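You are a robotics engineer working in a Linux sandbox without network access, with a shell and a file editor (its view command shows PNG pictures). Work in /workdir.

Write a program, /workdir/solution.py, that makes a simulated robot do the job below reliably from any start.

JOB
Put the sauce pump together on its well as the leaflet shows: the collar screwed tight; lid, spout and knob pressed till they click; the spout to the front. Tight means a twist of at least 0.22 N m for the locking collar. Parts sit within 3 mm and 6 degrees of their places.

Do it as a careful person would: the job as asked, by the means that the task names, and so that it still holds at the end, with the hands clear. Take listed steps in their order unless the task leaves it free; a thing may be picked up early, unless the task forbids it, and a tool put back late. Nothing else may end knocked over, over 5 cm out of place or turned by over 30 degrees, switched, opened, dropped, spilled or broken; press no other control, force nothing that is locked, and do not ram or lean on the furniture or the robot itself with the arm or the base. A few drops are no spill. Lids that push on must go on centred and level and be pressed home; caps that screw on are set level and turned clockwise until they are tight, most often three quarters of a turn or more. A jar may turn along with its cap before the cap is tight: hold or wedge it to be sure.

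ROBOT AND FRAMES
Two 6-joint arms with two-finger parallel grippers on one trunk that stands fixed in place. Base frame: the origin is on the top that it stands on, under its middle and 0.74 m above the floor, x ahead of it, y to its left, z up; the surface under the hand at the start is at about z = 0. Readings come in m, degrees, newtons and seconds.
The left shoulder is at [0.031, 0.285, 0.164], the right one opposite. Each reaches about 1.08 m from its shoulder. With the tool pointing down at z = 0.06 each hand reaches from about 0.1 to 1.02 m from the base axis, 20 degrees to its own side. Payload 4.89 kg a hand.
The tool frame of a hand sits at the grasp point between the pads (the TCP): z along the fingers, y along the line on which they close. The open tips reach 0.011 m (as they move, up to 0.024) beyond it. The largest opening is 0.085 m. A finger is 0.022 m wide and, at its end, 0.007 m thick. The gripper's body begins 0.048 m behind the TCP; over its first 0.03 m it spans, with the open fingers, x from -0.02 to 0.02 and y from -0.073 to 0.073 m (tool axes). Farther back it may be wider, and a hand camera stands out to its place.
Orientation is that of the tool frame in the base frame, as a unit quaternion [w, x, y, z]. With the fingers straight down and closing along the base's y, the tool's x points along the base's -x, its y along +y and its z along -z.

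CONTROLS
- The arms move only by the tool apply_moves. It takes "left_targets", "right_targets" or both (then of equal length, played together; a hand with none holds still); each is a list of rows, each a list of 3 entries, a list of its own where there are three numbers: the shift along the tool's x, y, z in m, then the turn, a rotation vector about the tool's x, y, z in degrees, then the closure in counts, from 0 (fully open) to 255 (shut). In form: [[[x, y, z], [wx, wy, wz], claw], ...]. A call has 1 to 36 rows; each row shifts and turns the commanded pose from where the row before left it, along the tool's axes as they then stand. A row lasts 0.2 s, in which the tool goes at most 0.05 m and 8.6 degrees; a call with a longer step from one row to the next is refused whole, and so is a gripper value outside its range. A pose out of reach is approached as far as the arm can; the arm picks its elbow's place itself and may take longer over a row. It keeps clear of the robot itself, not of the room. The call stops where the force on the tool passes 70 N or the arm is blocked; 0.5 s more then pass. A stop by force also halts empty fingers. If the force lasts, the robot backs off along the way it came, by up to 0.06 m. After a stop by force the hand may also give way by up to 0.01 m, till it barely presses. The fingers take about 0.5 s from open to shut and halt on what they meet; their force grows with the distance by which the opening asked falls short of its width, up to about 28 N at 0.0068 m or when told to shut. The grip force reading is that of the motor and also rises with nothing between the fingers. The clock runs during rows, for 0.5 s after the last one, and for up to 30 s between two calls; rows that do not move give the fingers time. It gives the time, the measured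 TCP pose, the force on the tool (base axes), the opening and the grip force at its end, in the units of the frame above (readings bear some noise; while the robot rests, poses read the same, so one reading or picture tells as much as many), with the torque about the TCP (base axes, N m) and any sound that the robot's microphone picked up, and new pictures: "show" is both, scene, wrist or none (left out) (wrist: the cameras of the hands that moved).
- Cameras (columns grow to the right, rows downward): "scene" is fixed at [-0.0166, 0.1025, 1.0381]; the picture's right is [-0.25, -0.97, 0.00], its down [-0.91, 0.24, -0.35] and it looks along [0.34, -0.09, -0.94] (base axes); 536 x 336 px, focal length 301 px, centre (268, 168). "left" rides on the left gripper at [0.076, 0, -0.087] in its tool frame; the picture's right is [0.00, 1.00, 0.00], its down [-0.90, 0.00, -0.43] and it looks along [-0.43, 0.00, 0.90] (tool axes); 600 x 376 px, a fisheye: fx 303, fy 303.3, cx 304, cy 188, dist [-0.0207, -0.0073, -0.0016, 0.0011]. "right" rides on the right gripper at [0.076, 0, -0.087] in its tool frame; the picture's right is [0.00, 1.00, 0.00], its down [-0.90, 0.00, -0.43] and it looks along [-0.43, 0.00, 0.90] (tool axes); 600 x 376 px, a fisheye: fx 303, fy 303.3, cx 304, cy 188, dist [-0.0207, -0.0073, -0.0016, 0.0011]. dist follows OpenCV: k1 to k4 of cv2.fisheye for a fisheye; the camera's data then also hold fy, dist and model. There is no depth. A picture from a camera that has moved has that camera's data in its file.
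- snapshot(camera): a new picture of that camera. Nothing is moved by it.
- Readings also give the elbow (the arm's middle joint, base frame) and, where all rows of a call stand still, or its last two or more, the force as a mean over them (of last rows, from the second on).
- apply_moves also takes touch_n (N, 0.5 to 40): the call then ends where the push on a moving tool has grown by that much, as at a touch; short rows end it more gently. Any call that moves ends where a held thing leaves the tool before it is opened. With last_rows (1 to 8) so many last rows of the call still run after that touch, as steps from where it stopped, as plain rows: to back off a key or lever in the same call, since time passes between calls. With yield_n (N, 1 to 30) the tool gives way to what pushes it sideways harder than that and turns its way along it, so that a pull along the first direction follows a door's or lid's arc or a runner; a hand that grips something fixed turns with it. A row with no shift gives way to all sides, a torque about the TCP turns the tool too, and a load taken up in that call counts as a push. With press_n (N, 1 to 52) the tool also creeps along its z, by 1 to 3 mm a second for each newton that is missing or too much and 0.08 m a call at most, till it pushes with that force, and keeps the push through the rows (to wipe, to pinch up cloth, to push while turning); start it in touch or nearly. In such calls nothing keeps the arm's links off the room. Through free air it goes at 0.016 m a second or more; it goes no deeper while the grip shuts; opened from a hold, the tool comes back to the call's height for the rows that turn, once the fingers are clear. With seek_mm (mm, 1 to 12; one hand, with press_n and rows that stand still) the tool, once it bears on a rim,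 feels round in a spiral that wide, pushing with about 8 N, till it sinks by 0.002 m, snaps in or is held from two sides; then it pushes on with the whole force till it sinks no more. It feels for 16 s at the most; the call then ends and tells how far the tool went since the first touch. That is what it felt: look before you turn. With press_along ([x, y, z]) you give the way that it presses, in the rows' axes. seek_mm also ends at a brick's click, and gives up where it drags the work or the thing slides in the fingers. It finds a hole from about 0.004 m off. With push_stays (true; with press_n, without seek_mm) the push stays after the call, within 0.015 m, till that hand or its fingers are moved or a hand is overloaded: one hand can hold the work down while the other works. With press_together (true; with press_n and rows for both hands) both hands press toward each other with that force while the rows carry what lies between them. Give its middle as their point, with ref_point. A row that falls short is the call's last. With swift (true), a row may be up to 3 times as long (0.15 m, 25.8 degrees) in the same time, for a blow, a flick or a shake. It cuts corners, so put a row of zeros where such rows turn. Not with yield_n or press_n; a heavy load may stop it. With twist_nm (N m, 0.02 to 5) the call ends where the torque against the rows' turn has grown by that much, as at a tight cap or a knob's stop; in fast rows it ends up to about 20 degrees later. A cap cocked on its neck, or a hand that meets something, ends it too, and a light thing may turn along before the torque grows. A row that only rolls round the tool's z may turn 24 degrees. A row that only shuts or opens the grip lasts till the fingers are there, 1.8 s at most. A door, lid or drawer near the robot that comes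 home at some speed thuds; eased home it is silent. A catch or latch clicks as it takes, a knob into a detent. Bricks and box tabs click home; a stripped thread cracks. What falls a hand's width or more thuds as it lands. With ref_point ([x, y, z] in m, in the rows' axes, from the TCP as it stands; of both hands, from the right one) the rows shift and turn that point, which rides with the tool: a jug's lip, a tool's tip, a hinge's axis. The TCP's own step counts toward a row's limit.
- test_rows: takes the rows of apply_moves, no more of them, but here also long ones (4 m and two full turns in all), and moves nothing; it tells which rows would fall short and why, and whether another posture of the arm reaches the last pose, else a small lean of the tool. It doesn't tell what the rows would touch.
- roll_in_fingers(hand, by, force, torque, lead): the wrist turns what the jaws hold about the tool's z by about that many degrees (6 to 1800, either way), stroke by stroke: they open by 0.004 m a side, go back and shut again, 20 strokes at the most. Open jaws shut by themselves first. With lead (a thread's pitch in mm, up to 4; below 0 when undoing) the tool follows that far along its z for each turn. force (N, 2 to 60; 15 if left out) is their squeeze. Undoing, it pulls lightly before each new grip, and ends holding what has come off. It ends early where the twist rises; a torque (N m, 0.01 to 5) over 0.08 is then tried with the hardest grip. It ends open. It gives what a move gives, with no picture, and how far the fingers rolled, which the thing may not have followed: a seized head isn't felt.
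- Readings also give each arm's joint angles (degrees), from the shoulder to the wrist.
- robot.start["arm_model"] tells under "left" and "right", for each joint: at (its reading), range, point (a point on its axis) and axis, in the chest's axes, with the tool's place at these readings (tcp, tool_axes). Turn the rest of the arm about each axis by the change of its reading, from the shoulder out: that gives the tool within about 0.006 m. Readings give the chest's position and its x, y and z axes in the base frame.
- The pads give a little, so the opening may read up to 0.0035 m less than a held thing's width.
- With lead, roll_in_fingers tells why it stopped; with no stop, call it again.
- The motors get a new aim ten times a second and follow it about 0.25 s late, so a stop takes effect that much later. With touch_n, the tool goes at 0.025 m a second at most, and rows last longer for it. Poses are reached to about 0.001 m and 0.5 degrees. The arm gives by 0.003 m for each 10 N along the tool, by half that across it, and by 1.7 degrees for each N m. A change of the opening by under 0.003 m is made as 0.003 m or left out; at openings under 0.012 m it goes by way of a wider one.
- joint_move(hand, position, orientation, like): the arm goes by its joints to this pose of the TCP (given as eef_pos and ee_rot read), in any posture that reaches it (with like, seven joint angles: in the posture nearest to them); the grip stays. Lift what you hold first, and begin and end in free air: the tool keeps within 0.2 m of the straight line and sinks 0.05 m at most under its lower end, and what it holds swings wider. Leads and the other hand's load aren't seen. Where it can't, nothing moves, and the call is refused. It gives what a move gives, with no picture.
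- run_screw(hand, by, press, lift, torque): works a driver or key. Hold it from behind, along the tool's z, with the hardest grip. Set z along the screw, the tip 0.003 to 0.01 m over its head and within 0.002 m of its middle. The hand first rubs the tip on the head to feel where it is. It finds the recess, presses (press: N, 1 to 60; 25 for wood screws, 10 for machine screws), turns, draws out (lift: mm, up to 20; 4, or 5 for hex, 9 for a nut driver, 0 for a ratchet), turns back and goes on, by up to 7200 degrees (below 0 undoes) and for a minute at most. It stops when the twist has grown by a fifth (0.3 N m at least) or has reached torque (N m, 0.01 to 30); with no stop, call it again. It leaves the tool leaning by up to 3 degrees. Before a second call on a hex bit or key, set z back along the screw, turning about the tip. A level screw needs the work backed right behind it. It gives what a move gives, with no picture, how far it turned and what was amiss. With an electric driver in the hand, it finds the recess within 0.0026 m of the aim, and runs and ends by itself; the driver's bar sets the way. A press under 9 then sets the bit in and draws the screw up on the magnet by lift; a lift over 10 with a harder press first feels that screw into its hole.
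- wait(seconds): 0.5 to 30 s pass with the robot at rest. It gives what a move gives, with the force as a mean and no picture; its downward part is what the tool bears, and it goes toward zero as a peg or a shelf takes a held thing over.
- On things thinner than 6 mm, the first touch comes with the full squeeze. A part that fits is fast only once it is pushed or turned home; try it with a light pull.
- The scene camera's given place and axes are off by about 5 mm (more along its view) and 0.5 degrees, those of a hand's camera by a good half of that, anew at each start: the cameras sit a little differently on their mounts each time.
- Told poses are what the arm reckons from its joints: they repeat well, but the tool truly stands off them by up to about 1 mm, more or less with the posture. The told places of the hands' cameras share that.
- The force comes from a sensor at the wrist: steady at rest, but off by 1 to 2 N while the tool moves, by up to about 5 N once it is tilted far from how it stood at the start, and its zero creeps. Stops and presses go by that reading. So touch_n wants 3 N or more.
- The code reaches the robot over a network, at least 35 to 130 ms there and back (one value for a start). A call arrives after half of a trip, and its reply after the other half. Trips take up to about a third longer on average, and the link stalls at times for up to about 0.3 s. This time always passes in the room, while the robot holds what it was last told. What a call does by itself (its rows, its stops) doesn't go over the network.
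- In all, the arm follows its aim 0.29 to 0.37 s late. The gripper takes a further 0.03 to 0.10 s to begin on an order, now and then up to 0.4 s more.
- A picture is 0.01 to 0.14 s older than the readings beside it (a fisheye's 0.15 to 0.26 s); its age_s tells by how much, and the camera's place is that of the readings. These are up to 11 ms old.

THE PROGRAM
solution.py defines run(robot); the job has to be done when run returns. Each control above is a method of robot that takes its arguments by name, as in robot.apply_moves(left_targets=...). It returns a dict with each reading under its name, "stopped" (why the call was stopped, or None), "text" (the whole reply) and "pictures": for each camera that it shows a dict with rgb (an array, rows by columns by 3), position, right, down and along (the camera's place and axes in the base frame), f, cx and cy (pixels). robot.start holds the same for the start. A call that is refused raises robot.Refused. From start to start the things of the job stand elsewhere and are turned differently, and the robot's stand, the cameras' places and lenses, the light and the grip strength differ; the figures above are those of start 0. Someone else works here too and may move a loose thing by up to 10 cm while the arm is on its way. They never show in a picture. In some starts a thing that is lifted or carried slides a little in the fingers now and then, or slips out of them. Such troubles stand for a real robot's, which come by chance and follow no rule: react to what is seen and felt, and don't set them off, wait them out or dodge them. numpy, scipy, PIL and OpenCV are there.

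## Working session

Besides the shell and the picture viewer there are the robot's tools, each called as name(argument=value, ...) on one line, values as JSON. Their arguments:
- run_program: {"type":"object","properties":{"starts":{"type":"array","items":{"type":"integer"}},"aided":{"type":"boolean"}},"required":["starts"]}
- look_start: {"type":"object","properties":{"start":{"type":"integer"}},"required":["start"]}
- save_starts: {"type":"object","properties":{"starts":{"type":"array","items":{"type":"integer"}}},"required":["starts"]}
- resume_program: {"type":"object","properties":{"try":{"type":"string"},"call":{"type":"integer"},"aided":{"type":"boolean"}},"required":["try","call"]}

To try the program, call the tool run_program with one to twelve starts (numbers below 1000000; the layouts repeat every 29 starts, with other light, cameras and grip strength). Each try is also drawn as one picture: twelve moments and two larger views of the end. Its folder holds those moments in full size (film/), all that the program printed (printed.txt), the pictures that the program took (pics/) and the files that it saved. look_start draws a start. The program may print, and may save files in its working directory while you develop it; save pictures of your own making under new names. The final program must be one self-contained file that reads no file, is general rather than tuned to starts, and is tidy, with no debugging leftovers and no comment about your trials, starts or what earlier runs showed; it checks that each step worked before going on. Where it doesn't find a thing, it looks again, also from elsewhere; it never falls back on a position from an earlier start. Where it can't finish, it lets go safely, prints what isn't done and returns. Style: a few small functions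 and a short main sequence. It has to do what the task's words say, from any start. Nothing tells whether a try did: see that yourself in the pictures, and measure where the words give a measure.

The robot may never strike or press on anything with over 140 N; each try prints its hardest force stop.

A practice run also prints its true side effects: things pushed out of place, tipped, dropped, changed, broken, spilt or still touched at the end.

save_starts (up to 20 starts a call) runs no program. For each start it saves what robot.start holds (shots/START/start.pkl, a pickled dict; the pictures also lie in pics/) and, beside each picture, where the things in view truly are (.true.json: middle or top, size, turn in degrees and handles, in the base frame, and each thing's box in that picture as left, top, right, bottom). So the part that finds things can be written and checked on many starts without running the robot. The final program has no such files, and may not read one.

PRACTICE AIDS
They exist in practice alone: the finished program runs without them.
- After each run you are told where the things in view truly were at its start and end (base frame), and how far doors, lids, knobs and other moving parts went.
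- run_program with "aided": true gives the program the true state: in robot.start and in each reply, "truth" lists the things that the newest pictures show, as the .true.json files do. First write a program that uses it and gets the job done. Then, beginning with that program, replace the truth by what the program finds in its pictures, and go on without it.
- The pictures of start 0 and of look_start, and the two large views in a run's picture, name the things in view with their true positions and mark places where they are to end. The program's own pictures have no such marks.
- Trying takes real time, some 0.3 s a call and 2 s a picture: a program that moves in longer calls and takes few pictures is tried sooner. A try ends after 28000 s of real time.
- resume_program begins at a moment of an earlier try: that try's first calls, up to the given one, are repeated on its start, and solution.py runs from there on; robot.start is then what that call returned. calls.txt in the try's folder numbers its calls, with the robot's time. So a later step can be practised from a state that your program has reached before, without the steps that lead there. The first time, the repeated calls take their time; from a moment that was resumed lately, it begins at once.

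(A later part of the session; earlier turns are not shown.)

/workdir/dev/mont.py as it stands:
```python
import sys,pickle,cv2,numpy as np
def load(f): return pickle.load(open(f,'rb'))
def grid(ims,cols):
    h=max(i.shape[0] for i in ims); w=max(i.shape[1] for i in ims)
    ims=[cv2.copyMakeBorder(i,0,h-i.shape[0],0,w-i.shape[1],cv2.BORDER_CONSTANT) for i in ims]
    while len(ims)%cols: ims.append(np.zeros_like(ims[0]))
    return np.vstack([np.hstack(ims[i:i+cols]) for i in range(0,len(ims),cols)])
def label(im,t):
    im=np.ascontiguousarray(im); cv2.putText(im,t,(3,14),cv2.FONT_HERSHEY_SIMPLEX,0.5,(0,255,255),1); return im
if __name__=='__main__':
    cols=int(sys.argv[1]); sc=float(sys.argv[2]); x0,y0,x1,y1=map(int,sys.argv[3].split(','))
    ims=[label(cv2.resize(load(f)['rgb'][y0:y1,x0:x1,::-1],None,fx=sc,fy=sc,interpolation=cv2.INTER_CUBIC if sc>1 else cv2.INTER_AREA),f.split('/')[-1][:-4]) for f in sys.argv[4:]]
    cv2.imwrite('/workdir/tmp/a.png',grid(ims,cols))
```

```bash
cd /workdir; mkdir -p src; cat > src/10_math.py <<'EOF'
import itertools

import cv2
import numpy as np
from scipy.spatial.transform import Rotation

X, Y, Z = np.eye(3)
SIDES = ("left", "right")


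class Trouble(Exception):
    """A step did not go as planned."""


# ---------------------------------------------------------------- poses (4 x 4 matrices)

def pose(rotation=np.eye(3), position=(0, 0, 0)):
    result = np.eye(4)
    result[:3, :3], result[:3, 3] = rotation, position
    return result


def shift(x=0.0, y=0.0, z=0.0):
    return pose(position=(x, y, z))


def turn(axis, degrees):
    return pose(Rotation.from_rotvec(np.multiply(axis, degrees), degrees=True).as_matrix())


def nudge(step):
    """The pose of a shift (m) and a rotation vector (radians)."""
    return pose(cv2.Rodrigues(np.asarray(step[3:], float))[0], step[:3])


def inverse(frame):
    return pose(frame[:3, :3].T, -frame[:3, :3].T @ frame[:3, 3])


def mapped(frame, points):
    return points @ np.swapaxes(frame[..., :3, :3], -1, -2) + frame[..., None, :3, 3]


def length(vectors):
    return np.sqrt(dot(vectors, vectors))


def dot(a, b):
    return np.einsum("...i,...i->...", a, b)


def unit(vectors):
    return vectors / np.maximum(length(vectors), 1e-12)[..., None]


def rotation_between(a, b):
    """The rotation vector (degrees, in a's axes) that turns pose a to pose b."""
    return Rotation.from_matrix(a[:3, :3].T @ b[:3, :3]).as_rotvec(degrees=True)


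def tilt_of(frame):
    return np.degrees(np.arccos(np.clip(frame[2, 2], -1, 1)))


def yaw_of(frame):
    return np.degrees(np.arctan2(frame[1, 0], frame[0, 0]))


def line(a, b, step=0.04, angle=7.0):
    """Poses on the straight way from a (left out) to b."""
    offset, rotation = b[:3, 3] - a[:3, 3], rotation_between(a, b)
    count = int(max(1, np.ceil(length(offset) / step), np.ceil(length(rotation) / angle)))
    return [shift(*offset * part) @ a @ turn(rotation, part) for part in np.arange(1, count + 1) / count]


DOWN = turn(Y, 180)
EOF
cat > src/20_arm.py <<'EOF'


# ---------------------------------------------------------------- the arms and what they must keep clear of

MIRROR = {"right": np.ones(4), "left": np.array([1.0, -1, 1, 1])}
SHOULDER = np.array([0.06, -0.42, 0.164])
UPPER_ARM, FOREARM, WRIST_SIDE, WRIST_LINK, HAND = 0.425, 0.392, 0.134, 0.1, 0.242
JOINT_RANGE = np.array([[-165, -90, 10, -60, 14, -168], [165, 105, 160, 268, 166, 168]])
WIDEST = 0.085


def joints_for(side, tools):
    """Joint angles (degrees) for tool poses, NaN where they are out of reach. The left arm mirrors the right."""
    tools = np.asarray(tools) * np.outer(MIRROR[side], MIRROR[side])
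    tool_x, tool_z = tools[..., :3, 0], tools[..., :3, 2]
    wrist = tools[..., :3, 3] - HAND * tool_z - SHOULDER
    with np.errstate(invalid="ignore", divide="ignore"):
        swing = np.arctan2(wrist[..., 1], wrist[..., 0]) - np.arcsin(WRIST_SIDE / length(wrist[..., :2]))
        ahead = np.stack([np.cos(swing), np.sin(swing), 0 * swing], -1)
        aside = np.cross(Z, ahead)
        link = unit(np.cross(tool_z, aside))
        forward, upward = dot(wrist - WRIST_LINK * link, ahead), (wrist - WRIST_LINK * link)[..., 2]
        elbow = np.arccos((forward ** 2 + upward ** 2 - UPPER_ARM ** 2 - FOREARM ** 2) / (2 * UPPER_ARM * FOREARM))
        lift = np.arctan2(forward, upward) - np.arctan2(FOREARM * np.sin(elbow), UPPER_ARM + FOREARM * np.cos(elbow))
        pitch = lift + elbow + np.arctan2(link[..., 2], dot(link, ahead))
        roll = np.arctan2(dot(np.cross(-link, tool_x), tool_z), dot(-link, tool_x))
        angles = np.degrees(np.stack([swing, lift, elbow, pitch, np.arccos(dot(tool_z, aside)), roll], -1))
        within = ((angles >= JOINT_RANGE[0]) & (angles <= JOINT_RANGE[1])).all(-1, keepdims=True)
    return np.where(within, angles, np.nan)


def posture(side, joints):
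    """Tool poses and the centres of the spheres that wrap the arm's links, for rows of joint angles."""
    swing, lift, elbow, pitch, bend, roll = np.radians(np.atleast_2d(joints)).T[..., None]
    ahead = np.cos(swing) * X + np.sin(swing) * Y
    aside = np.cross(Z, ahead)
    upper, fore, link = (np.sin(a) * ahead + np.cos(a) * Z for a in (lift, lift + elbow, lift + elbow - pitch + np.pi / 2))
    tool_z = np.cos(bend) * aside + np.sin(bend) * np.cross(aside, link)
    tool_x = -np.cos(roll) * link - np.sin(roll) * np.cross(tool_z, link)
    base = SHOULDER + 0 * ahead
    knee = base + UPPER_ARM * upper
    first = knee + FOREARM * fore
    second = first + WRIST_SIDE * aside
    third = second + WRIST_LINK * link
    ends = [(base - 0.12 * Z, base + 0.02 * Z), (base, base + 0.16 * aside), (base + 0.138 * aside, knee + 0.138 * aside),
            (knee + 0.16 * aside, knee), (knee, first), (first - 0.015 * aside, second),
            (second - 0.02 * link, third), (third - 0.02 * tool_z, third + 0.11 * tool_z)]
    centres = np.concatenate([np.linspace(a, b, count, axis=1) for (a, b), count in zip(ends, LINK_SPHERES)], 1)
    tools = np.tile(np.eye(4), (len(base), 1, 1))
    tools[:, :3] = np.stack([tool_x, np.cross(tool_z, tool_x), tool_z, third + HAND * tool_z], -1)
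    return tools * np.outer(MIRROR[side], MIRROR[side]), centres * MIRROR[side][:3]


LINK_SPHERES = (4, 6, 11, 5, 10, 5, 4, 5)
LINK_RADII = np.repeat((0.072, 0.066, 0.06, 0.07, 0.052, 0.048, 0.048, 0.046), LINK_SPHERES)
INNER_SPHERES, OUTER_SPHERES = sum(LINK_SPHERES[:3]), sum(LINK_SPHERES[:6])


def tip_reach(opening):
    """How far the finger tips stand out beyond the TCP."""
    return np.sqrt(0.0575 ** 2 - (opening / 2 - 0.0057) ** 2) - 0.033


def hand_spheres(opening):
    """Spheres (x, y, z, radius in the tool frame) that wrap fingers, gripper and camera."""
    half, tip = opening / 2, tip_reach(opening)
    finger = [(x, half + 0.004, tip - back, 0.004) for x in (-0.008, 0, 0.008) for back in (0.003, 0.011, 0.021, 0.031)]
    finger += [(x, half + out, tip - back, 0.01) for x in (-0.009, 0.009) for out, back in ((0.01, 0.042), (0.023, 0.052))]
    finger += [(0, half / 2 + 0.04, -0.062, 0.013), (0, 0.056, -0.082, 0.014), (0, 0.03, -0.075, 0.023)]
    body = [(0, 0, -0.1, 0.04), (0.086, 0, -0.104, 0.03), (0.058, 0, -0.125, 0.022)]
    return np.vstack([finger, np.multiply(finger, (1, -1, 1, 1)), body])


def block(frame, half_x, half_y, half_z, corner=0.0):
    """An obstacle: a box round the frame's origin, its upright edges rounded by corner."""
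    return inverse(frame), np.array([half_x - corner, half_y - corner]), half_z, corner


def distance_to(obstacle, points):
    to_local, half, half_z, corner = obstacle
    local = np.abs(points @ to_local[:3, :3].T + to_local[:3, 3])
    flat = local[..., :2] - half
    both = np.stack([length(np.maximum(flat, 0)) + np.minimum(flat.max(-1), 0) - corner, local[..., 2] - half_z], -1)
    return length(np.maximum(both, 0)) + np.minimum(both.max(-1), 0)


def gap_between(centres, radii, other_centres, other_radii):
    square = dot(centres, centres)[..., None] + dot(other_centres, other_centres)[..., None, :]
    square = square - 2 * centres @ np.swapaxes(other_centres, -1, -2)
    return (np.sqrt(np.maximum(square, 0)) - radii[:, None] - other_radii).min((-1, -2))


MAST = [block(shift(z=0.05), 0.055, 0.055, 0.06, 0.055), block(shift(-0.035, 0, 0.12), 0.1, 0.028, 0.025),
        block(shift(-0.078, 0, 0.46) @ turn(Y, -13), 0.035, 0.035, 0.37, 0.035), block(shift(-0.12, 0, 0.89), 0.09, 0.1, 0.1)]
WALLS = [block(shift(x=1.22), 0.5, 2, 2), block(shift(y=1.4), 2, 0.5, 2)]
EOF
cat > dev/t2.py <<'EOF'
import pickle,numpy as np,cv2,sys
sys.path.insert(0,'dev')
from mont import *
for f in ('10_math','20_arm'): exec(open(f'src/{f}.py').read())
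np.set_printoptions(precision=4, suppress=True, linewidth=160)
def P(s): return pickle.load(open(f'shots/{s}/start.pkl','rb'))
import glob
for f in sorted(glob.glob('runs/005_start0/*.pkl'))[:8]:
    s=load(f)['state']
    for h in SIDES:
        q=np.delete(s[h+'_joint angles'],2); w=s[h+'_ee_rot']
        T=pose(Rotation.from_quat(np.roll(w,-1)).as_matrix(),s[h+'_eef_pos'])
        print(h,q,(joints_for(h,T)-q).round(1),(posture(h,q)[0][0][:3,3]-T[:3,3]).round(4))
ims=[]
for s in (15,21,18,16):
    d=P(s); p=d['pictures']['scene']; im=cv2.resize(p['rgb'][:,:,::-1],None,fx=1.6,fy=1.6)
    for h in SIDES:
        T,c=posture(h,np.delete(d[h+'_joint angles'],2)); hs=hand_spheres(.085)
        for x,r in zip(np.vstack([c[0],mapped(T[0],hs[:,:3])]),np.r_[LINK_RADII,hs[:,3]]):
            x=x-p['position']; z=x@p['along']
            if z>.1: cv2.circle(im,(int(1.6*(p['cx']+p['f']*(x@p['right'])/z)),int(1.6*(p['cy']+p['f']*(x@p['down'])/z))),int(1.6*p['f']*r/z),(0,255,0),1)
    ims.append(im)
cv2.imwrite('tmp/a.png',grid(ims,2))
EOF
python3 dev/t2.py
```

```text
left [12.1  2.4 84.9 87.3 90.  12.1] [-0.   0.1 -0.   0.1  0.  -0. ] [-0.0005 -0.0001  0.0004]
right [ 30.5  -4.2 132.  127.4  89.8  30.3] [ 0.   0.   0.1  0.1 -0.  -0. ] [ 0.0004 -0.      0.0005]
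left [12.1  2.4 84.9 87.4 90.  12.1] [-0.   0.1 -0.  -0.   0.  -0. ] [-0.0002 -0.0002  0.0006]
right [ 22.9 -13.5 157.9 164.7  75.4 -34.4] [ 0.1  0.  -0.   0.1  0.   0.1] [-0.     -0.0005 -0.0003]
left [-29.3 -40.  152.7 117.5  65.4 -78.1] [-0.  -0.   0.   0.1  0.1  0.1] [-0.0001 -0.0004 -0.    ]
right [ -3.8 -37.8 121.9  84.3  89.8  -3.7] [ 0.   0.  -0.1 -0.   0.1 -0.1] [ 0.      0.0002 -0.0005]
left [ -2.  -14.4 131.1 116.8  90.3  -1.7] [ 0.   0.   0.1 -0.   0.   0.1] [ 0.0006 -0.      0.0006]
right [ -3.8 -37.8 121.9  84.3  89.8  -3.7] [ 0.   0.  -0.1 -0.   0.1 -0.1] [ 0.      0.0002 -0.0005]
left [12.1  2.4 84.9 87.3 90.  12.1] [-0.   0.1 -0.   0.   0.  -0. ] [-0.0005  0.      0.0003]
right [ 45.2  -0.4 142.5 152.9  67.7 -62.7] [-0.   0.  -0.1  0.   0.   0.1] [-0.0007 -0.0003 -0.0004]
left [12.1  2.4 84.9 87.3 90.  12.1] [-0.   0.1 -0.   0.   0.  -0. ] [-0.0005  0.      0.0003]
right [ 62.   10.7 120.1 130.9  89.8 -27.8] [-0.  -0.   0.1  0.1  0.  -0.1] [-0.0003  0.0003  0.    ]
left [12.1  2.4 84.9 87.4 90.  12.1] [-0.   0.1 -0.  -0.   0.  -0. ] [-0.0001 -0.0001  0.0006]
right [ -1.6 -11.3 142.4 131.1  89.9  -1.7] [-0.1  0.   0.1  0.1 -0.   0. ] [0.0002 0.0003 0.0004]
left [12.1  2.4 84.9 87.4 90.  12.1] [-0.1  0.   0.  -0.  -0.1 -0.1] [-0.0001 -0.0001  0.0006]
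right [-31.1 -40.6 158.6 117.1  64.9 -91.4] [ 0. -0.  0.  0. -0.  0.] [ 0.0001 -0.0001  0.0001]
```

View /workdir/tmp/a.png

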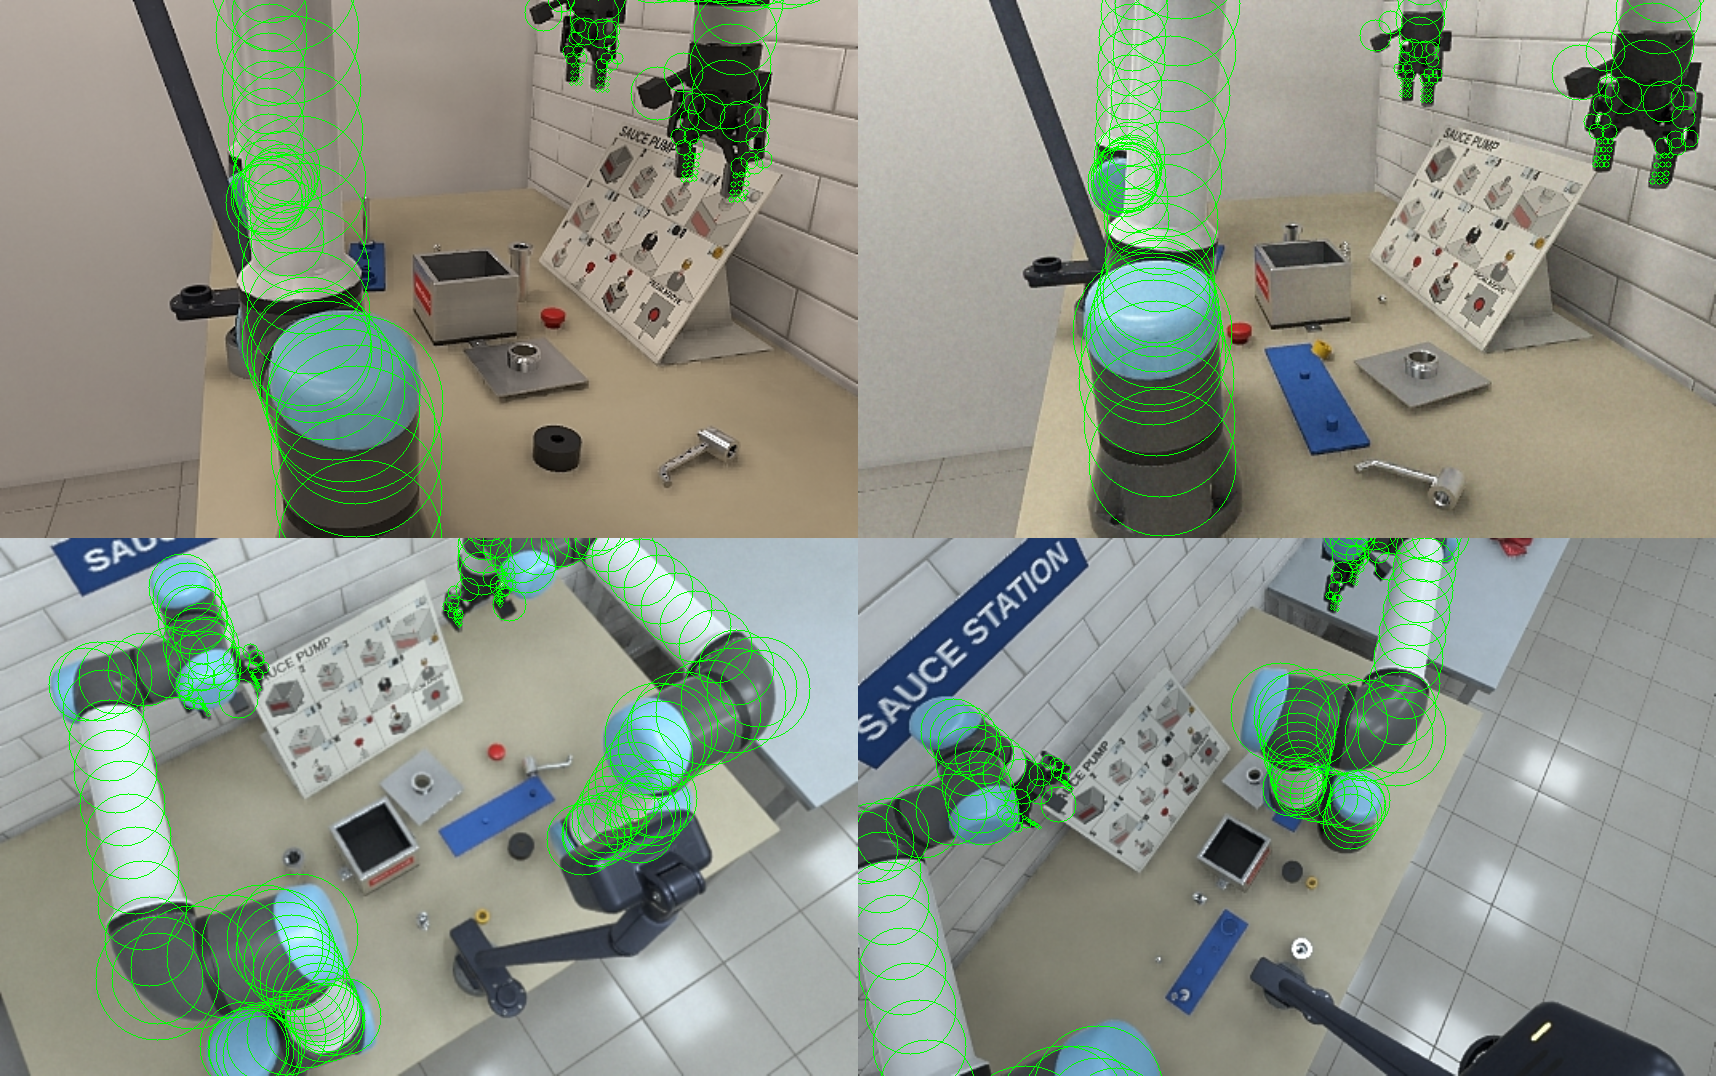

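```bash
cd /workdir; cat > src/30_rig.py <<'EOF'


class Arm:
    """One arm: its readings, what it holds, and moves that keep clear of the room and of the other arm."""

    def __init__(self, robot, side, reading, obstacles):
        self.robot, self.side, self.reading, self.obstacles = robot, side, reading, obstacles
        self.other = None
        self.claw = 0
        self.load = np.empty((0, 4))
        self.mount = np.eye(4)

    def read(self, name):
        return np.array(self.reading[f"{self.side}_{name}"], float)

    @property
    def tool(self):
        return pose(Rotation.from_quat(np.roll(self.read("ee_rot"), -1)).as_matrix(), self.read("eef_pos"))

    @property
    def joints(self):
        return np.delete(self.read("joint angles"), 2)

    @property
    def opening(self):
        return float(np.clip(self.read("opening"), 0, WIDEST))

    def spheres(self, joints, hand=None):
        """Centres and radii of all spheres of the arm; hand replaces those of the gripper and its load."""
        if hand is None:
            hand = np.vstack([hand_spheres(self.opening), self.load])
        tools, links = posture(self.side, joints)
        return np.concatenate([links, mapped(tools, hand[:, :3])], 1), np.r_[LINK_RADII, hand[:, 3]]

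    def clearance(self, joints, hand=None, ignore=()):
        """For each row of joint angles, the least gap to the room and the arm itself; -1 if out of reach."""
        joints = np.atleast_2d(joints)
        gaps, valid = np.full(len(joints), -1.0), ~np.isnan(joints[:, 0])
        centres, radii = self.spheres(joints[valid], hand)
        least = gap_between(centres[:, OUTER_SPHERES:], radii[OUTER_SPHERES:],
                            centres[:, :INNER_SPHERES], radii[:INNER_SPHERES])
        least = np.minimum(least, gap_between(centres[:, len(LINK_RADII):], radii[len(LINK_RADII):],
                                              centres[:, INNER_SPHERES:OUTER_SPHERES - 5], radii[INNER_SPHERES:OUTER_SPHERES - 5]))
        centres, radii = centres[:, LINK_SPHERES[0]:], radii[LINK_SPHERES[0]:]
        if "table" not in ignore:
            least = np.minimum(least, (centres[..., 2] - radii).min(-1))
        other_base = block(shift(*SHOULDER * MIRROR[self.other.side][:3] - 0.04 * Z), 0.08, 0.08, 0.13, 0.08)
        known = [part for name, parts in self.obstacles.items() if name not in ignore for part in parts]
        for obstacle in MAST + WALLS + [other_base] + known:
            least = np.minimum(least, (distance_to(obstacle, centres) - radii).min(-1))
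        gaps[valid] = least
        return gaps

    def gap_to_other(self, joints, other_joints):
        return gap_between(*self.spheres(joints), *self.other.spheres(other_joints)) - 0.012

    def route(self, start, goal, other_joints, tries=40):
        """Joint angles along a free way from start to goal, or None. Without other_joints that arm is left out."""
        def gaps(path):
            room = self.clearance(path)
            return room if other_joints is None else np.minimum(room, self.gap_to_other(path, other_joints))

        def raised(joints, height):
            tool = posture(self.side, joints)[0][0]
            return joints_for(self.side, shift(z=max(height - tool[2, 3], 0.03)) @ tool)

        def detours():
            yield []
            for height in (0.18, 0.26, 0.34, 0.44):
                yield from ([raised(start, height)], [raised(goal, height)], [raised(start, height), raised(goal, height)])
            rng = np.random.default_rng(0)
            for _ in range(tries):
                middle = (start + goal) / 2 + rng.normal(size=6) * (30, 20, 25, 20, 10, 40)
                middle = np.clip(middle, *JOINT_RANGE)
                yield from ([middle], [raised(start, 0.3), middle, raised(goal, 0.3)])

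        at_start, at_goal = gaps(np.array([start, goal]))
        for vias in detours():
            corners = [start, *vias, goal]
            if np.isnan(corners).any():
                continue
            path = np.vstack([np.linspace(a, b, 2 + int(np.abs((b - a) / (1.5, 1.5, 2, 3, 3, 6)).max()))
                              for a, b in zip(corners, corners[1:])])
            tips = posture(self.side, path)[0][:, :3, 3]
            needed = np.minimum(at_start - 0.002 + 0.1 * length(tips - tips[0]), at_goal - 0.002 + 0.1 * length(tips - tips[-1]))
            if (gaps(path) >= np.minimum(needed, 0.006)).all():
                return path
        return None

    def call(self, control, **arguments):
        reply = getattr(self.robot, control)(**arguments)
        self.reading.update(reply)
        return reply

    def rows(self, rows, **options):
        return self.call("apply_moves", **{f"{self.side}_targets": rows}, **options)

    def still(self, count):
        return [[[0, 0, 0], [0, 0, 0], self.claw]] * count

    def follow(self, poses, rest=0, **options):
        """Move through the poses; returns the reply of the last call."""
        poses = [self.tool] + list(poses)
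        rows = [[(inverse(a) @ b)[:3, 3].tolist(), rotation_between(a, b).tolist(), self.claw] for a, b in zip(poses, poses[1:])]
        rows += self.still(rest)
        for first in range(0, len(rows), 36):
            reply = self.rows(rows[first:first + 36], **options)
            if reply["stopped"]:
                break
        return reply

    def run_path(self, path, goal=None):
        tools = list(posture(self.side, path)[0])
        poses = [self.tool]
        for tool, after in zip(tools[1:-1], tools[2:]):
            if len(line(poses[-1], after)) > 1:
                poses += line(poses[-1], tool)
        poses += line(poses[-1], tools[-1] if goal is None else goal)
        reply = self.follow(poses[1:], rest=2)
        if reply["stopped"] or length(self.tool[:3, 3] - poses[-1][:3, 3]) > 0.01:
            raise Trouble(f"the {self.side} arm did not get through: {reply['stopped']}")

    def way_to(self, goal, then=()):
        """The paths of the other arm (None if it may stay) and of this one to goal, with room for the poses in then."""
        wanted = joints_for(self.side, [goal, *then])
        if np.isnan(wanted).any():
            return None
        parks = sorted(PARKS, key=lambda park: np.abs((park - self.other.joints) * (3, 1, 1, 0, 0, 0)).sum())
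        attempts = 0
        for park in [None] + parks:
            there = self.other.joints if park is None else np.r_[park[:5], self.other.joints[5]]
            if self.gap_to_other(wanted, there).min() < 0.008:
                continue
            if park is not None and min(self.other.clearance(there), self.gap_to_other(self.joints, there)) < 0.008:
                continue
            aside = None if park is None else self.other.route(self.other.joints, there, self.joints, tries=10)
            path = self.route(self.joints, wanted[0], there, tries=10 + 10 * attempts) if park is None or aside is not None else None
            if path is not None:
                return aside, path
            attempts += 1
            if attempts > 6:
                break
        return None

    def travel(self, goal, then=()):
        """Go to goal, the other arm making room first if need be. False if there is no free way."""
        way = self.way_to(goal, then)
        if way is None:
            return False
        if way[0] is not None:
            self.other.run_path(way[0])
        self.run_path(way[1], goal)
        return True


PARKS = [np.array([swing, lift, elbow, lift + elbow, 90, 0]) for swing in range(-90, 61, 15)
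         for lift, elbow in ((-15, 100), (-25, 70), (-45, 115), (15, 65))]
EOF
cat > src/40_view.py <<'EOF'


# ---------------------------------------------------------------- pictures

class View:
    """A picture of a hand camera."""

    def __init__(self, arm, picture):
        self.arm, self.picture = arm, picture
        axes = Rotation.from_matrix(np.column_stack([picture[name] for name in ("right", "down", "along")]))
        self.told = pose(axes.as_matrix(), picture["position"])

    @property
    def camera(self):
        return self.told @ self.arm.mount

    def project(self, points):
        return pixels(self.picture, mapped(inverse(self.camera), points))


def pixels(lens, local):
    """Where points, given in the camera's frame, lie in the fisheye picture."""
    radius = np.maximum(length(local[..., :2]), 1e-9)
    angle = np.arctan2(radius, local[..., 2])
    bent = angle * np.polyval([*lens["dist"][::-1], 1], np.minimum(angle, 1.5) ** 2)
    return local[..., :2] * (bent / radius)[..., None] * (lens["f"], lens["fy"]) + (lens["cx"], lens["cy"])


CAMERA = shift(0.076, 0, -0.087) @ turn(Y, -25.5) @ turn(Z, 90)


def shaded(eye, points, centres, radii):
    """Which points the spheres hide from the eye."""
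    rays, centres = points - eye, centres - eye
    reach = length(rays)[:, None]
    along = (rays / reach) @ centres.T
    return ((dot(centres, centres) - along ** 2 < radii ** 2) & (along > 0.03) & (along < reach)).any(-1)


def sight(arm, joints, points):
    """How well (0 to 1) the arm's camera would see each of the points from these joint angles."""
    camera = posture(arm.side, joints)[0][0] @ CAMERA
    local = mapped(inverse(camera), points)
    across, down = (pixels(arm.robot.start["pictures"][arm.side], local) - (304, 0)).T
    good = (np.abs(across) < 255) & (down > 15) & (down < np.where(np.abs(across) < 65, 320, 220))
    good &= camera[2, 3] - points[:, 2] > 0.55 * length(local)
    centres = np.vstack([posture(arm.side, joints)[1][0, :OUTER_SPHERES], arm.other.spheres(arm.other.joints)[0][0]])
    radii = np.r_[LINK_RADII[:OUTER_SPHERES], arm.other.spheres(arm.other.joints)[1]]
    good[good] = ~shaded(camera[:3, 3], points[good], centres, radii + 0.01)
    rays = points[good, None] + unit(camera[:3, 3] - points[good])[:, None] * np.arange(0.02, 0.25, 0.02)[:, None]
    good[good] = np.min([distance_to(part, rays).min(-1) for part in MAST[:3] + arm.obstacles.get("well", [])], 0) > 0.008
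    return good * np.clip((0.75 - length(local)) / 0.3, 0, 1)


def lookouts(arm, swing=None, count=500):
    """Joint angles of free, high poses from which the camera looks down on the table."""
    rng = np.random.default_rng()
    tools = [shift(*rng.uniform((0.08, -0.7, 0.22), (0.6, 0.7, 0.38))) @ turn(Z, rng.uniform(-180, 180)) @ DOWN
             @ turn(Y, rng.uniform(-10, 20)) for _ in range(count if swing is None else 10 * count)]
    joints = joints_for(arm.side, tools)
    if swing is not None:
        joints = joints[np.abs(joints[:, 0] - swing) < 8]
        joints[:, 0] = swing
    joints = joints[arm.clearance(joints) > 0.012]
    return joints[arm.gap_to_other(joints, arm.other.joints) > 0.01]


def look_where_needed(arms, cells, need, keep_swing=False):
    """Take the picture that shows most of the cells in need of one, and lower their need."""
    options = []
    for arm in arms:
        for joints in lookouts(arm, arm.joints[0] if keep_swing else None):
            seen = sight(arm, joints, cells)
            effort = np.abs((joints - arm.joints) / (600, 900, 900, 900, 900, 1500)).sum()
            options.append((seen @ need * (1 - effort), arm, joints, seen))
    for _, arm, joints, seen in sorted(options, key=lambda option: -option[0])[:20]:
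        path = arm.route(arm.joints, joints, arm.other.joints, tries=0 if keep_swing else 10)
        if path is not None and not (keep_swing and np.ptp(path[:, 0]) > 2):
            arm.run_path(path)
            need *= 1 - 0.65 * seen
            return take_view(arm)
    raise Trouble("no free place to look from")


def take_view(arm):
    return View(arm, arm.call("snapshot", camera=arm.side)["pictures"][arm.side])


TABLE_CELLS = np.array([(x, y, 0.01) for x in np.arange(0, 0.53, 0.04) for y in np.arange(-0.72, 0.73, 0.04)])
EOF
cat > dev/build.py <<'EOF'
import sys,glob
# build.py [extra files...] : joins the numbered sources (and extras) into solution.py
files=sorted(glob.glob('/workdir/src/[0-9]*.py'))+sys.argv[1:]
open('/workdir/solution.py','w').write(''.join(open(f).read() for f in files))
EOF
cat > dev/rec.py <<'EOF'


import pickle, time
np.set_printoptions(precision=4, suppress=True, linewidth=160)
_take_view = take_view
REC = {"n": 0, "tag": ""}
def take_view(arm):
    reply = arm.call("snapshot", camera=arm.side)
    REC["n"] += 1
    d = dict(reply["pictures"][arm.side])
    d.update(hand=arm.side, truth=reply.get("truth"), tag=REC["tag"], mount=arm.mount,
             state={k: v for k, v in arm.reading.items() if k.startswith(SIDES) and k not in SIDES or k == "time"})
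    pickle.dump(d, open(f"v{REC['n']:03d}_{REC['tag']}.pkl", "wb"))
    return View(arm, reply["pictures"][arm.side])
def make_arms(robot):
    reading, obstacles = dict(robot.start), {}
    left, right = (Arm(robot, side, reading, obstacles) for side in SIDES)
    left.other, right.other = right, left
    return left, right
EOF
cat > dev/collect1.py <<'EOF'

import json, glob, os
def run(robot):
    arms = make_arms(robot)
    ob = arms[0].obstacles
    s = int(os.getcwd().split('start')[-1].split('_')[0])
    T = {}
    for k in (s % 29, s % 29 + 29):
        for f in glob.glob(f'/workdir/shots/{k}/pics/*.true.json'):
            for o in json.load(open(f))['things']: T[o['name'].split()[-1]] = o
    ob["leaflet"] = [block(shift(0.6, 0, 0.13), 0.16, 0.65, 0.14)]
    ob["low"] = [block(shift(0.3, 0, 0.0), 0.3, 0.8, 0.09)]
    need = np.ones(len(TABLE_CELLS))
    t0 = time.process_time()
    REC["tag"] = "first"
    for arm in arms:
        near = length(TABLE_CELLS[:, :2] - (SHOULDER * MIRROR[arm.side][:3])[:2]) < 0.27
        for _ in range(2):
            w = need * np.where(near, 1, 0.05); before = w.copy()
            look_where_needed([arm], TABLE_CELLS, w, keep_swing=True)
            need *= w / before
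    ob["plunger"] = [block(shift(*T['plunger']['centre']), 0.012, 0.012, 0.055, 0.012)]
    REC["tag"] = "survey"
    for i in range(7):
        look_where_needed(arms, TABLE_CELLS, need)
        print(i, (need > 0.9).sum(), (need > 0.3).sum(), round(time.process_time() - t0, 1), end='; ')
EOF
python3 dev/build.py dev/rec.py dev/collect1.py
```

```text
(no output)
```

run_program(starts=[0,3], aided=true)

```text
start 0: the program crashed; ended at 0 s after 0 calls; force stops 0; side effects: none; picture: runs/006_start0/film.png
truly, at the start (base frame, m): pump barrel middle [0.37, 0.299, 0.048], turned 31.0 degrees; pump spring middle [0.366, 0.1, 0.025], turned -179.0 degrees; pump plunger middle [0.136, 0.312, 0.061], turned -58.0 degrees; portion ring middle [0.133, -0.072, 0.008], turned -16.0 degrees; well lid middle [0.394, -0.158, 0.017], turned 53.0 degrees; locking collar middle [0.164, 0.016, 0.013], turned -168.0 degrees; spout head middle [0.329, -0.295, 0.01], turned 76.0 degrees; pump knob middle [0.371, -0.424, 0.013], turned 164.0 degrees; leaflet middle [0.604, -0.02, 0.133], turned -88.0 degrees
truly, at the end (base frame, m): pump barrel middle [0.37, 0.299, 0.048], turned 31.0 degrees; pump spring middle [0.366, 0.1, 0.025], turned -179.0 degrees; pump plunger middle [0.136, 0.312, 0.061], turned -58.0 degrees; portion ring middle [0.133, -0.072, 0.008], turned -16.0 degrees; well lid middle [0.394, -0.158, 0.017], turned 53.0 degrees; locking collar middle [0.164, 0.016, 0.013], turned -168.0 degrees; spout head middle [0.329, -0.295, 0.01], turned 76.0 degrees; pump knob middle [0.371, -0.424, 0.013], turned 164.0 degrees; leaflet middle [0.604, -0.02, 0.133], turned -88.0 degrees
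Traceback (most recent call last):
  File "solution.py", line 456, in run
    look_where_needed([arm], TABLE_CELLS, w, keep_swing=True)
    ~~~~~~~~~~~~~~~~~^^^^^^^^^^^^^^^^^^^^^^^^^^^^^^^^^^^^^^^^
  File "solution.py", line 410, in look_where_needed
    raise Trouble("no free place to look from")
<run_path>.Trouble: no free place to look from

start 3: the program crashed; ended at 0 s after 0 calls; force stops 0; side effects: none; picture: runs/006_start3/film.png
truly, at the start (base frame, m): pump barrel middle [0.143, 0.597, 0.048], turned 98.0 degrees; valve ball middle [0.259, 0.665, 0.008], turned -178.0 degrees; pump spring middle [0.337, 0.368, 0.025], turned -159.0 degrees; pump plunger middle [0.231, 0.502, 0.061], turned -110.0 degrees; portion ring middle [0.176, -0.032, 0.008], turned -15.0 degrees; well lid middle [0.397, 0.048, 0.017], turned -90.0 degrees; locking collar middle [0.381, -0.084, 0.013], turned -146.0 degrees; spout head middle [0.105, -0.155, 0.01], turned 104.0 degrees; pump knob middle [0.416, 0.15, 0.013], turned -171.0 degrees; leaflet middle [0.605, 0.29, 0.133], turned -90.0 degrees; drying board middle [0.253, -0.01, 0.011], turned -90.0 degrees
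truly, at the end (base frame, m): pump barrel middle [0.143, 0.597, 0.048], turned 98.0 degrees; valve ball middle [0.259, 0.665, 0.008], turned -178.0 degrees; pump spring middle [0.337, 0.368, 0.025], turned -159.0 degrees; pump plunger middle [0.231, 0.502, 0.061], turned -110.0 degrees; portion ring middle [0.176, -0.032, 0.008], turned -15.0 degrees; well lid middle [0.397, 0.048, 0.017], turned -90.0 degrees; locking collar middle [0.381, -0.084, 0.013], turned -146.0 degrees; spout head middle [0.105, -0.155, 0.01], turned 104.0 degrees; pump knob middle [0.416, 0.15, 0.013], turned -171.0 degrees; leaflet middle [0.605, 0.29, 0.133], turned -90.0 degrees; drying board middle [0.253, -0.01, 0.011], turned -90.0 degrees
Traceback (most recent call last):
  File "solution.py", line 456, in run
    look_where_needed([arm], TABLE_CELLS, w, keep_swing=True)
    ~~~~~~~~~~~~~~~~~^^^^^^^^^^^^^^^^^^^^^^^^^^^^^^^^^^^^^^^^
  File "solution.py", line 410, in look_where_needed
    raise Trouble("no free place to look from")
<run_path>.Trouble: no free place to look from
```

```bash
cd /workdir; cat > dev/fake.py <<'EOF'
import pickle,sys,os,runpy,numpy as np
from scipy.spatial.transform import Rotation
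class Fake:
    class Refused(Exception): pass
    def __init__(s,start,G):
        s.G=G; s.start=pickle.load(open(f'/workdir/shots/{start}/start.pkl','rb')); s.st=dict(s.start); s.calls=0
        s.T={h:G['pose'](Rotation.from_quat(np.roll(s.st[h+'_ee_rot'],-1)).as_matrix(),s.st[h+'_eef_pos']) for h in('left','right')}
    def rep(s):
        for h,T in s.T.items():
            s.st[h+'_eef_pos']=T[:3,3].tolist(); s.st[h+'_ee_rot']=np.roll(Rotation.from_matrix(T[:3,:3]).as_quat(),1).tolist()
            q=s.G['joints_for'](h,T)
            assert not np.isnan(q).any()
            s.st[h+'_joint angles']=np.insert(q,2,0).tolist()
        s.calls+=1
        return dict(s.st)
    def apply_moves(s,left_targets=(),right_targets=(),**k):
        for h,rows in(('left',left_targets),('right',right_targets)):
            assert len(rows)<=36
            for d,w,c in rows:
                assert np.linalg.norm(d)<=.05 and (np.linalg.norm(w)<=8.6 or abs(w[0])+abs(w[1])==0)
                s.T[h]=s.T[h]@s.G['shift'](*d)@s.G['turn'](np.array(w),1); s.st['time']+=.2
                s.st[h+'_opening']=.085*(1-c/255)
        s.st['time']+=.5
        return s.rep()
    def snapshot(s,camera):
        r=s.rep(); p=dict(s.start['pictures'][camera]); C=s.T[camera]@s.G['CAMERA']
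        p.update(position=C[:3,3],right=C[:3,0],down=C[:3,1],along=C[:3,2]); r['pictures']={camera:p}; return r
if __name__=='__main__':
    for st in sys.argv[1:]:
        d=f'/workdir/tmp/fake_start{st}'; os.makedirs(d,exist_ok=True); os.chdir(d)
        G={}; exec(compile(open('/workdir/solution.py').read(),'/workdir/solution.py','exec'),G)
        r=Fake(int(st),G); G['run'](r); print('start',st,'time',round(r.st['time']),'calls',r.calls)
EOF
sed -i 's/0.3, 0.8, 0.09)/0.3, 0.8, 0.08)/' dev/collect1.py; python3 dev/build.py dev/rec.py dev/collect1.py; python3 dev/fake.py 0 3 16 20
```

```text
0 107 259 3.8; 1 72 234 4.7; 2 56 192 6.5; 3 51 145 8.9; 4 47 126 12.6; 5 41 105 21.5; 6 33 98 29.6; start 0 time 42 calls 23
0 110 313 4.0; 1 81 248 4.9; 2 39 213 6.0; 3 33 147 7.1; 4 28 115 8.0; 5 25 80 8.9; 6 21 65 9.7; start 3 time 40 calls 22
0 145 306 3.6; 1 85 274 4.5; 2 41 215 5.5; 3 35 159 6.5; 4 31 96 7.6; 5 31 74 8.5; 6 28 49 9.6; start 16 time 42 calls 22
0 78 271 3.8; 1 60 205 4.8; 2 36 177 5.8; 3 33 136 6.8; 4 31 107 7.7; 5 27 80 8.6; 6 26 61 9.6; start 20 time 42 calls 22
```

run_program(starts=[0,3,24], aided=true)

```text
start 0: the program crashed; ended at 82 s after 21 calls; force stops 0; side effects: none; picture: runs/007_start0/film.png
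truly, at the start (base frame, m): pump barrel middle [0.37, 0.299, 0.048], turned 31.0 degrees; pump spring middle [0.366, 0.1, 0.025], turned -179.0 degrees; pump plunger middle [0.136, 0.312, 0.061], turned -58.0 degrees; portion ring middle [0.133, -0.072, 0.008], turned -16.0 degrees; well lid middle [0.394, -0.158, 0.017], turned 53.0 degrees; locking collar middle [0.164, 0.016, 0.013], turned -168.0 degrees; spout head middle [0.329, -0.295, 0.01], turned 76.0 degrees; pump knob middle [0.371, -0.424, 0.013], turned 164.0 degrees; leaflet middle [0.604, -0.02, 0.133], turned -88.0 degrees
truly, at the end (base frame, m): pump barrel middle [0.37, 0.299, 0.048], turned 31.0 degrees; valve ball middle [0.269, -0.114, 0.008], turned 93.0 degrees; pump spring middle [0.366, 0.1, 0.025], turned -179.0 degrees; pump plunger middle [0.136, 0.312, 0.061], turned -58.0 degrees; portion ring middle [0.133, -0.072, 0.008], turned -16.0 degrees; well lid middle [0.394, -0.158, 0.017], turned 53.0 degrees; locking collar middle [0.164, 0.016, 0.013], turned -168.0 degrees; spout head middle [0.329, -0.295, 0.01], turned 76.0 degrees; pump knob middle [0.371, -0.424, 0.013], turned 164.0 degrees; drying board middle [0.253, -0.26, 0.011], turned -90.0 degrees; leaflet middle [0.604, -0.02, 0.133], turned -88.0 degrees; drying board middle [0.184, 0.236, 0.012], turned -58.0 degrees
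0 108 270 3.5; 1 74 216 4.4; 2 54 185 8.9; 3 49 128 10.2; 4 43 112 17.0; 5 40 102 30.5; Traceback (most recent call last):
  File "<frozen runpy>", line 203, in _run_module_as_main
  File "<frozen runpy>", line 88, in _run_code
  File "solution.py", line 461, in run
    look_where_needed(arms, TABLE_CELLS, need)
    ~~~~~~~~~~~~~~~~~^^^^^^^^^^^^^^^^^^^^^^^^^
  File "solution.py", line 410, in look_where_needed
    raise Trouble("no free place to look from")
<run_path>.Trouble: no free place to look from

start 3: the program ran to its end; ended at 55 s after 23 calls; force stops 0; side effects: none; picture: runs/007_start3/film.png
truly, at the start (base frame, m): pump barrel middle [0.143, 0.597, 0.048], turned 98.0 degrees; valve ball middle [0.259, 0.665, 0.008], turned -178.0 degrees; pump spring middle [0.337, 0.368, 0.025], turned -159.0 degrees; pump plunger middle [0.231, 0.502, 0.061], turned -110.0 degrees; portion ring middle [0.176, -0.032, 0.008], turned -15.0 degrees; well lid middle [0.397, 0.048, 0.017], turned -90.0 degrees; locking collar middle [0.381, -0.084, 0.013], turned -146.0 degrees; spout head middle [0.105, -0.155, 0.01], turned 104.0 degrees; pump knob middle [0.416, 0.15, 0.013], turned -171.0 degrees; leaflet middle [0.605, 0.29, 0.133], turned -90.0 degrees; drying board middle [0.253, -0.01, 0.011], turned -90.0 degrees
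truly, at the end (base frame, m): pump barrel middle [0.143, 0.597, 0.048], turned 98.0 degrees; valve ball middle [0.259, 0.665, 0.008], turned -178.0 degrees; pump spring middle [0.337, 0.368, 0.025], turned -159.0 degrees; pump plunger middle [0.231, 0.502, 0.061], turned -110.0 degrees; portion ring middle [0.176, -0.032, 0.008], turned -15.0 degrees; well lid middle [0.397, 0.048, 0.017], turned -90.0 degrees; locking collar middle [0.381, -0.084, 0.013], turned -146.0 degrees; spout head middle [0.105, -0.155, 0.01], turned 104.0 degrees; pump knob middle [0.416, 0.15, 0.013], turned -171.0 degrees; drying board middle [0.253, -0.01, 0.011], turned -90.0 degrees; drying board middle [0.2, 0.417, 0.012], turned -110.0 degrees; leaflet middle [0.605, 0.29, 0.133], turned -90.0 degrees
0 110 281 3.9; 1 61 258 4.8; 2 37 178 5.8; 3 29 114 6.7; 4 23 92 7.8; 5 23 67 8.8; 6 23 54 9.8;

start 24: the program ran to its end; ended at 64 s after 24 calls; force stops 0; side effects: none; picture: runs/007_start24/film.png
truly, at the start (base frame, m): pump barrel middle [0.171, 0.25, 0.018], turned 96.0 degrees; valve ball middle [0.156, 0.155, 0.008], turned 99.0 degrees; pump spring middle [0.373, 0.299, 0.025], turned -150.0 degrees; pump plunger middle [0.27, 0.462, 0.061], turned -95.0 degrees; portion ring middle [0.399, 0.027, 0.008], turned -114.0 degrees; well lid middle [0.409, -0.152, 0.017], turned 11.0 degrees; locking collar middle [0.149, 0.002, 0.017], turned -168.0 degrees; spout head middle [0.198, -0.247, 0.028], turned -1.0 degrees; pump knob middle [0.037, -0.116, 0.013], turned -143.0 degrees; leaflet middle [0.551, 0.183, 0.133], turned -90.0 degrees; drying board middle [0.262, 0.372, 0.012], turned -95.0 degrees
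truly, at the end (base frame, m): pump barrel middle [0.171, 0.25, 0.018], turned 96.0 degrees; valve ball middle [0.156, 0.155, 0.008], turned 99.0 degrees; pump spring middle [0.373, 0.299, 0.025], turned -150.0 degrees; pump plunger middle [0.27, 0.462, 0.061], turned -95.0 degrees; portion ring middle [0.399, 0.027, 0.008], turned -114.0 degrees; well lid middle [0.409, -0.152, 0.017], turned 11.0 degrees; locking collar middle [0.149, 0.002, 0.017], turned -168.0 degrees; spout head middle [0.198, -0.247, 0.028], turned -1.0 degrees; pump knob middle [0.037, -0.116, 0.013], turned -143.0 degrees; leaflet middle [0.551, 0.183, 0.133], turned -90.0 degrees; drying board middle [0.262, 0.372, 0.012], turned -95.0 degrees
0 102 228 3.9; 1 72 176 4.9; 2 49 143 5.9; 3 38 111 6.7; 4 23 88 7.8; 5 21 74 8.8; 6 20 62 9.9;
```

```bash
cd /workdir; d=$(ls -d runs/*_start24 | tail -1); python3 dev/mont.py 3 1 0,0,600,376 $d/v*.pkl
```

```text
(no output)
```

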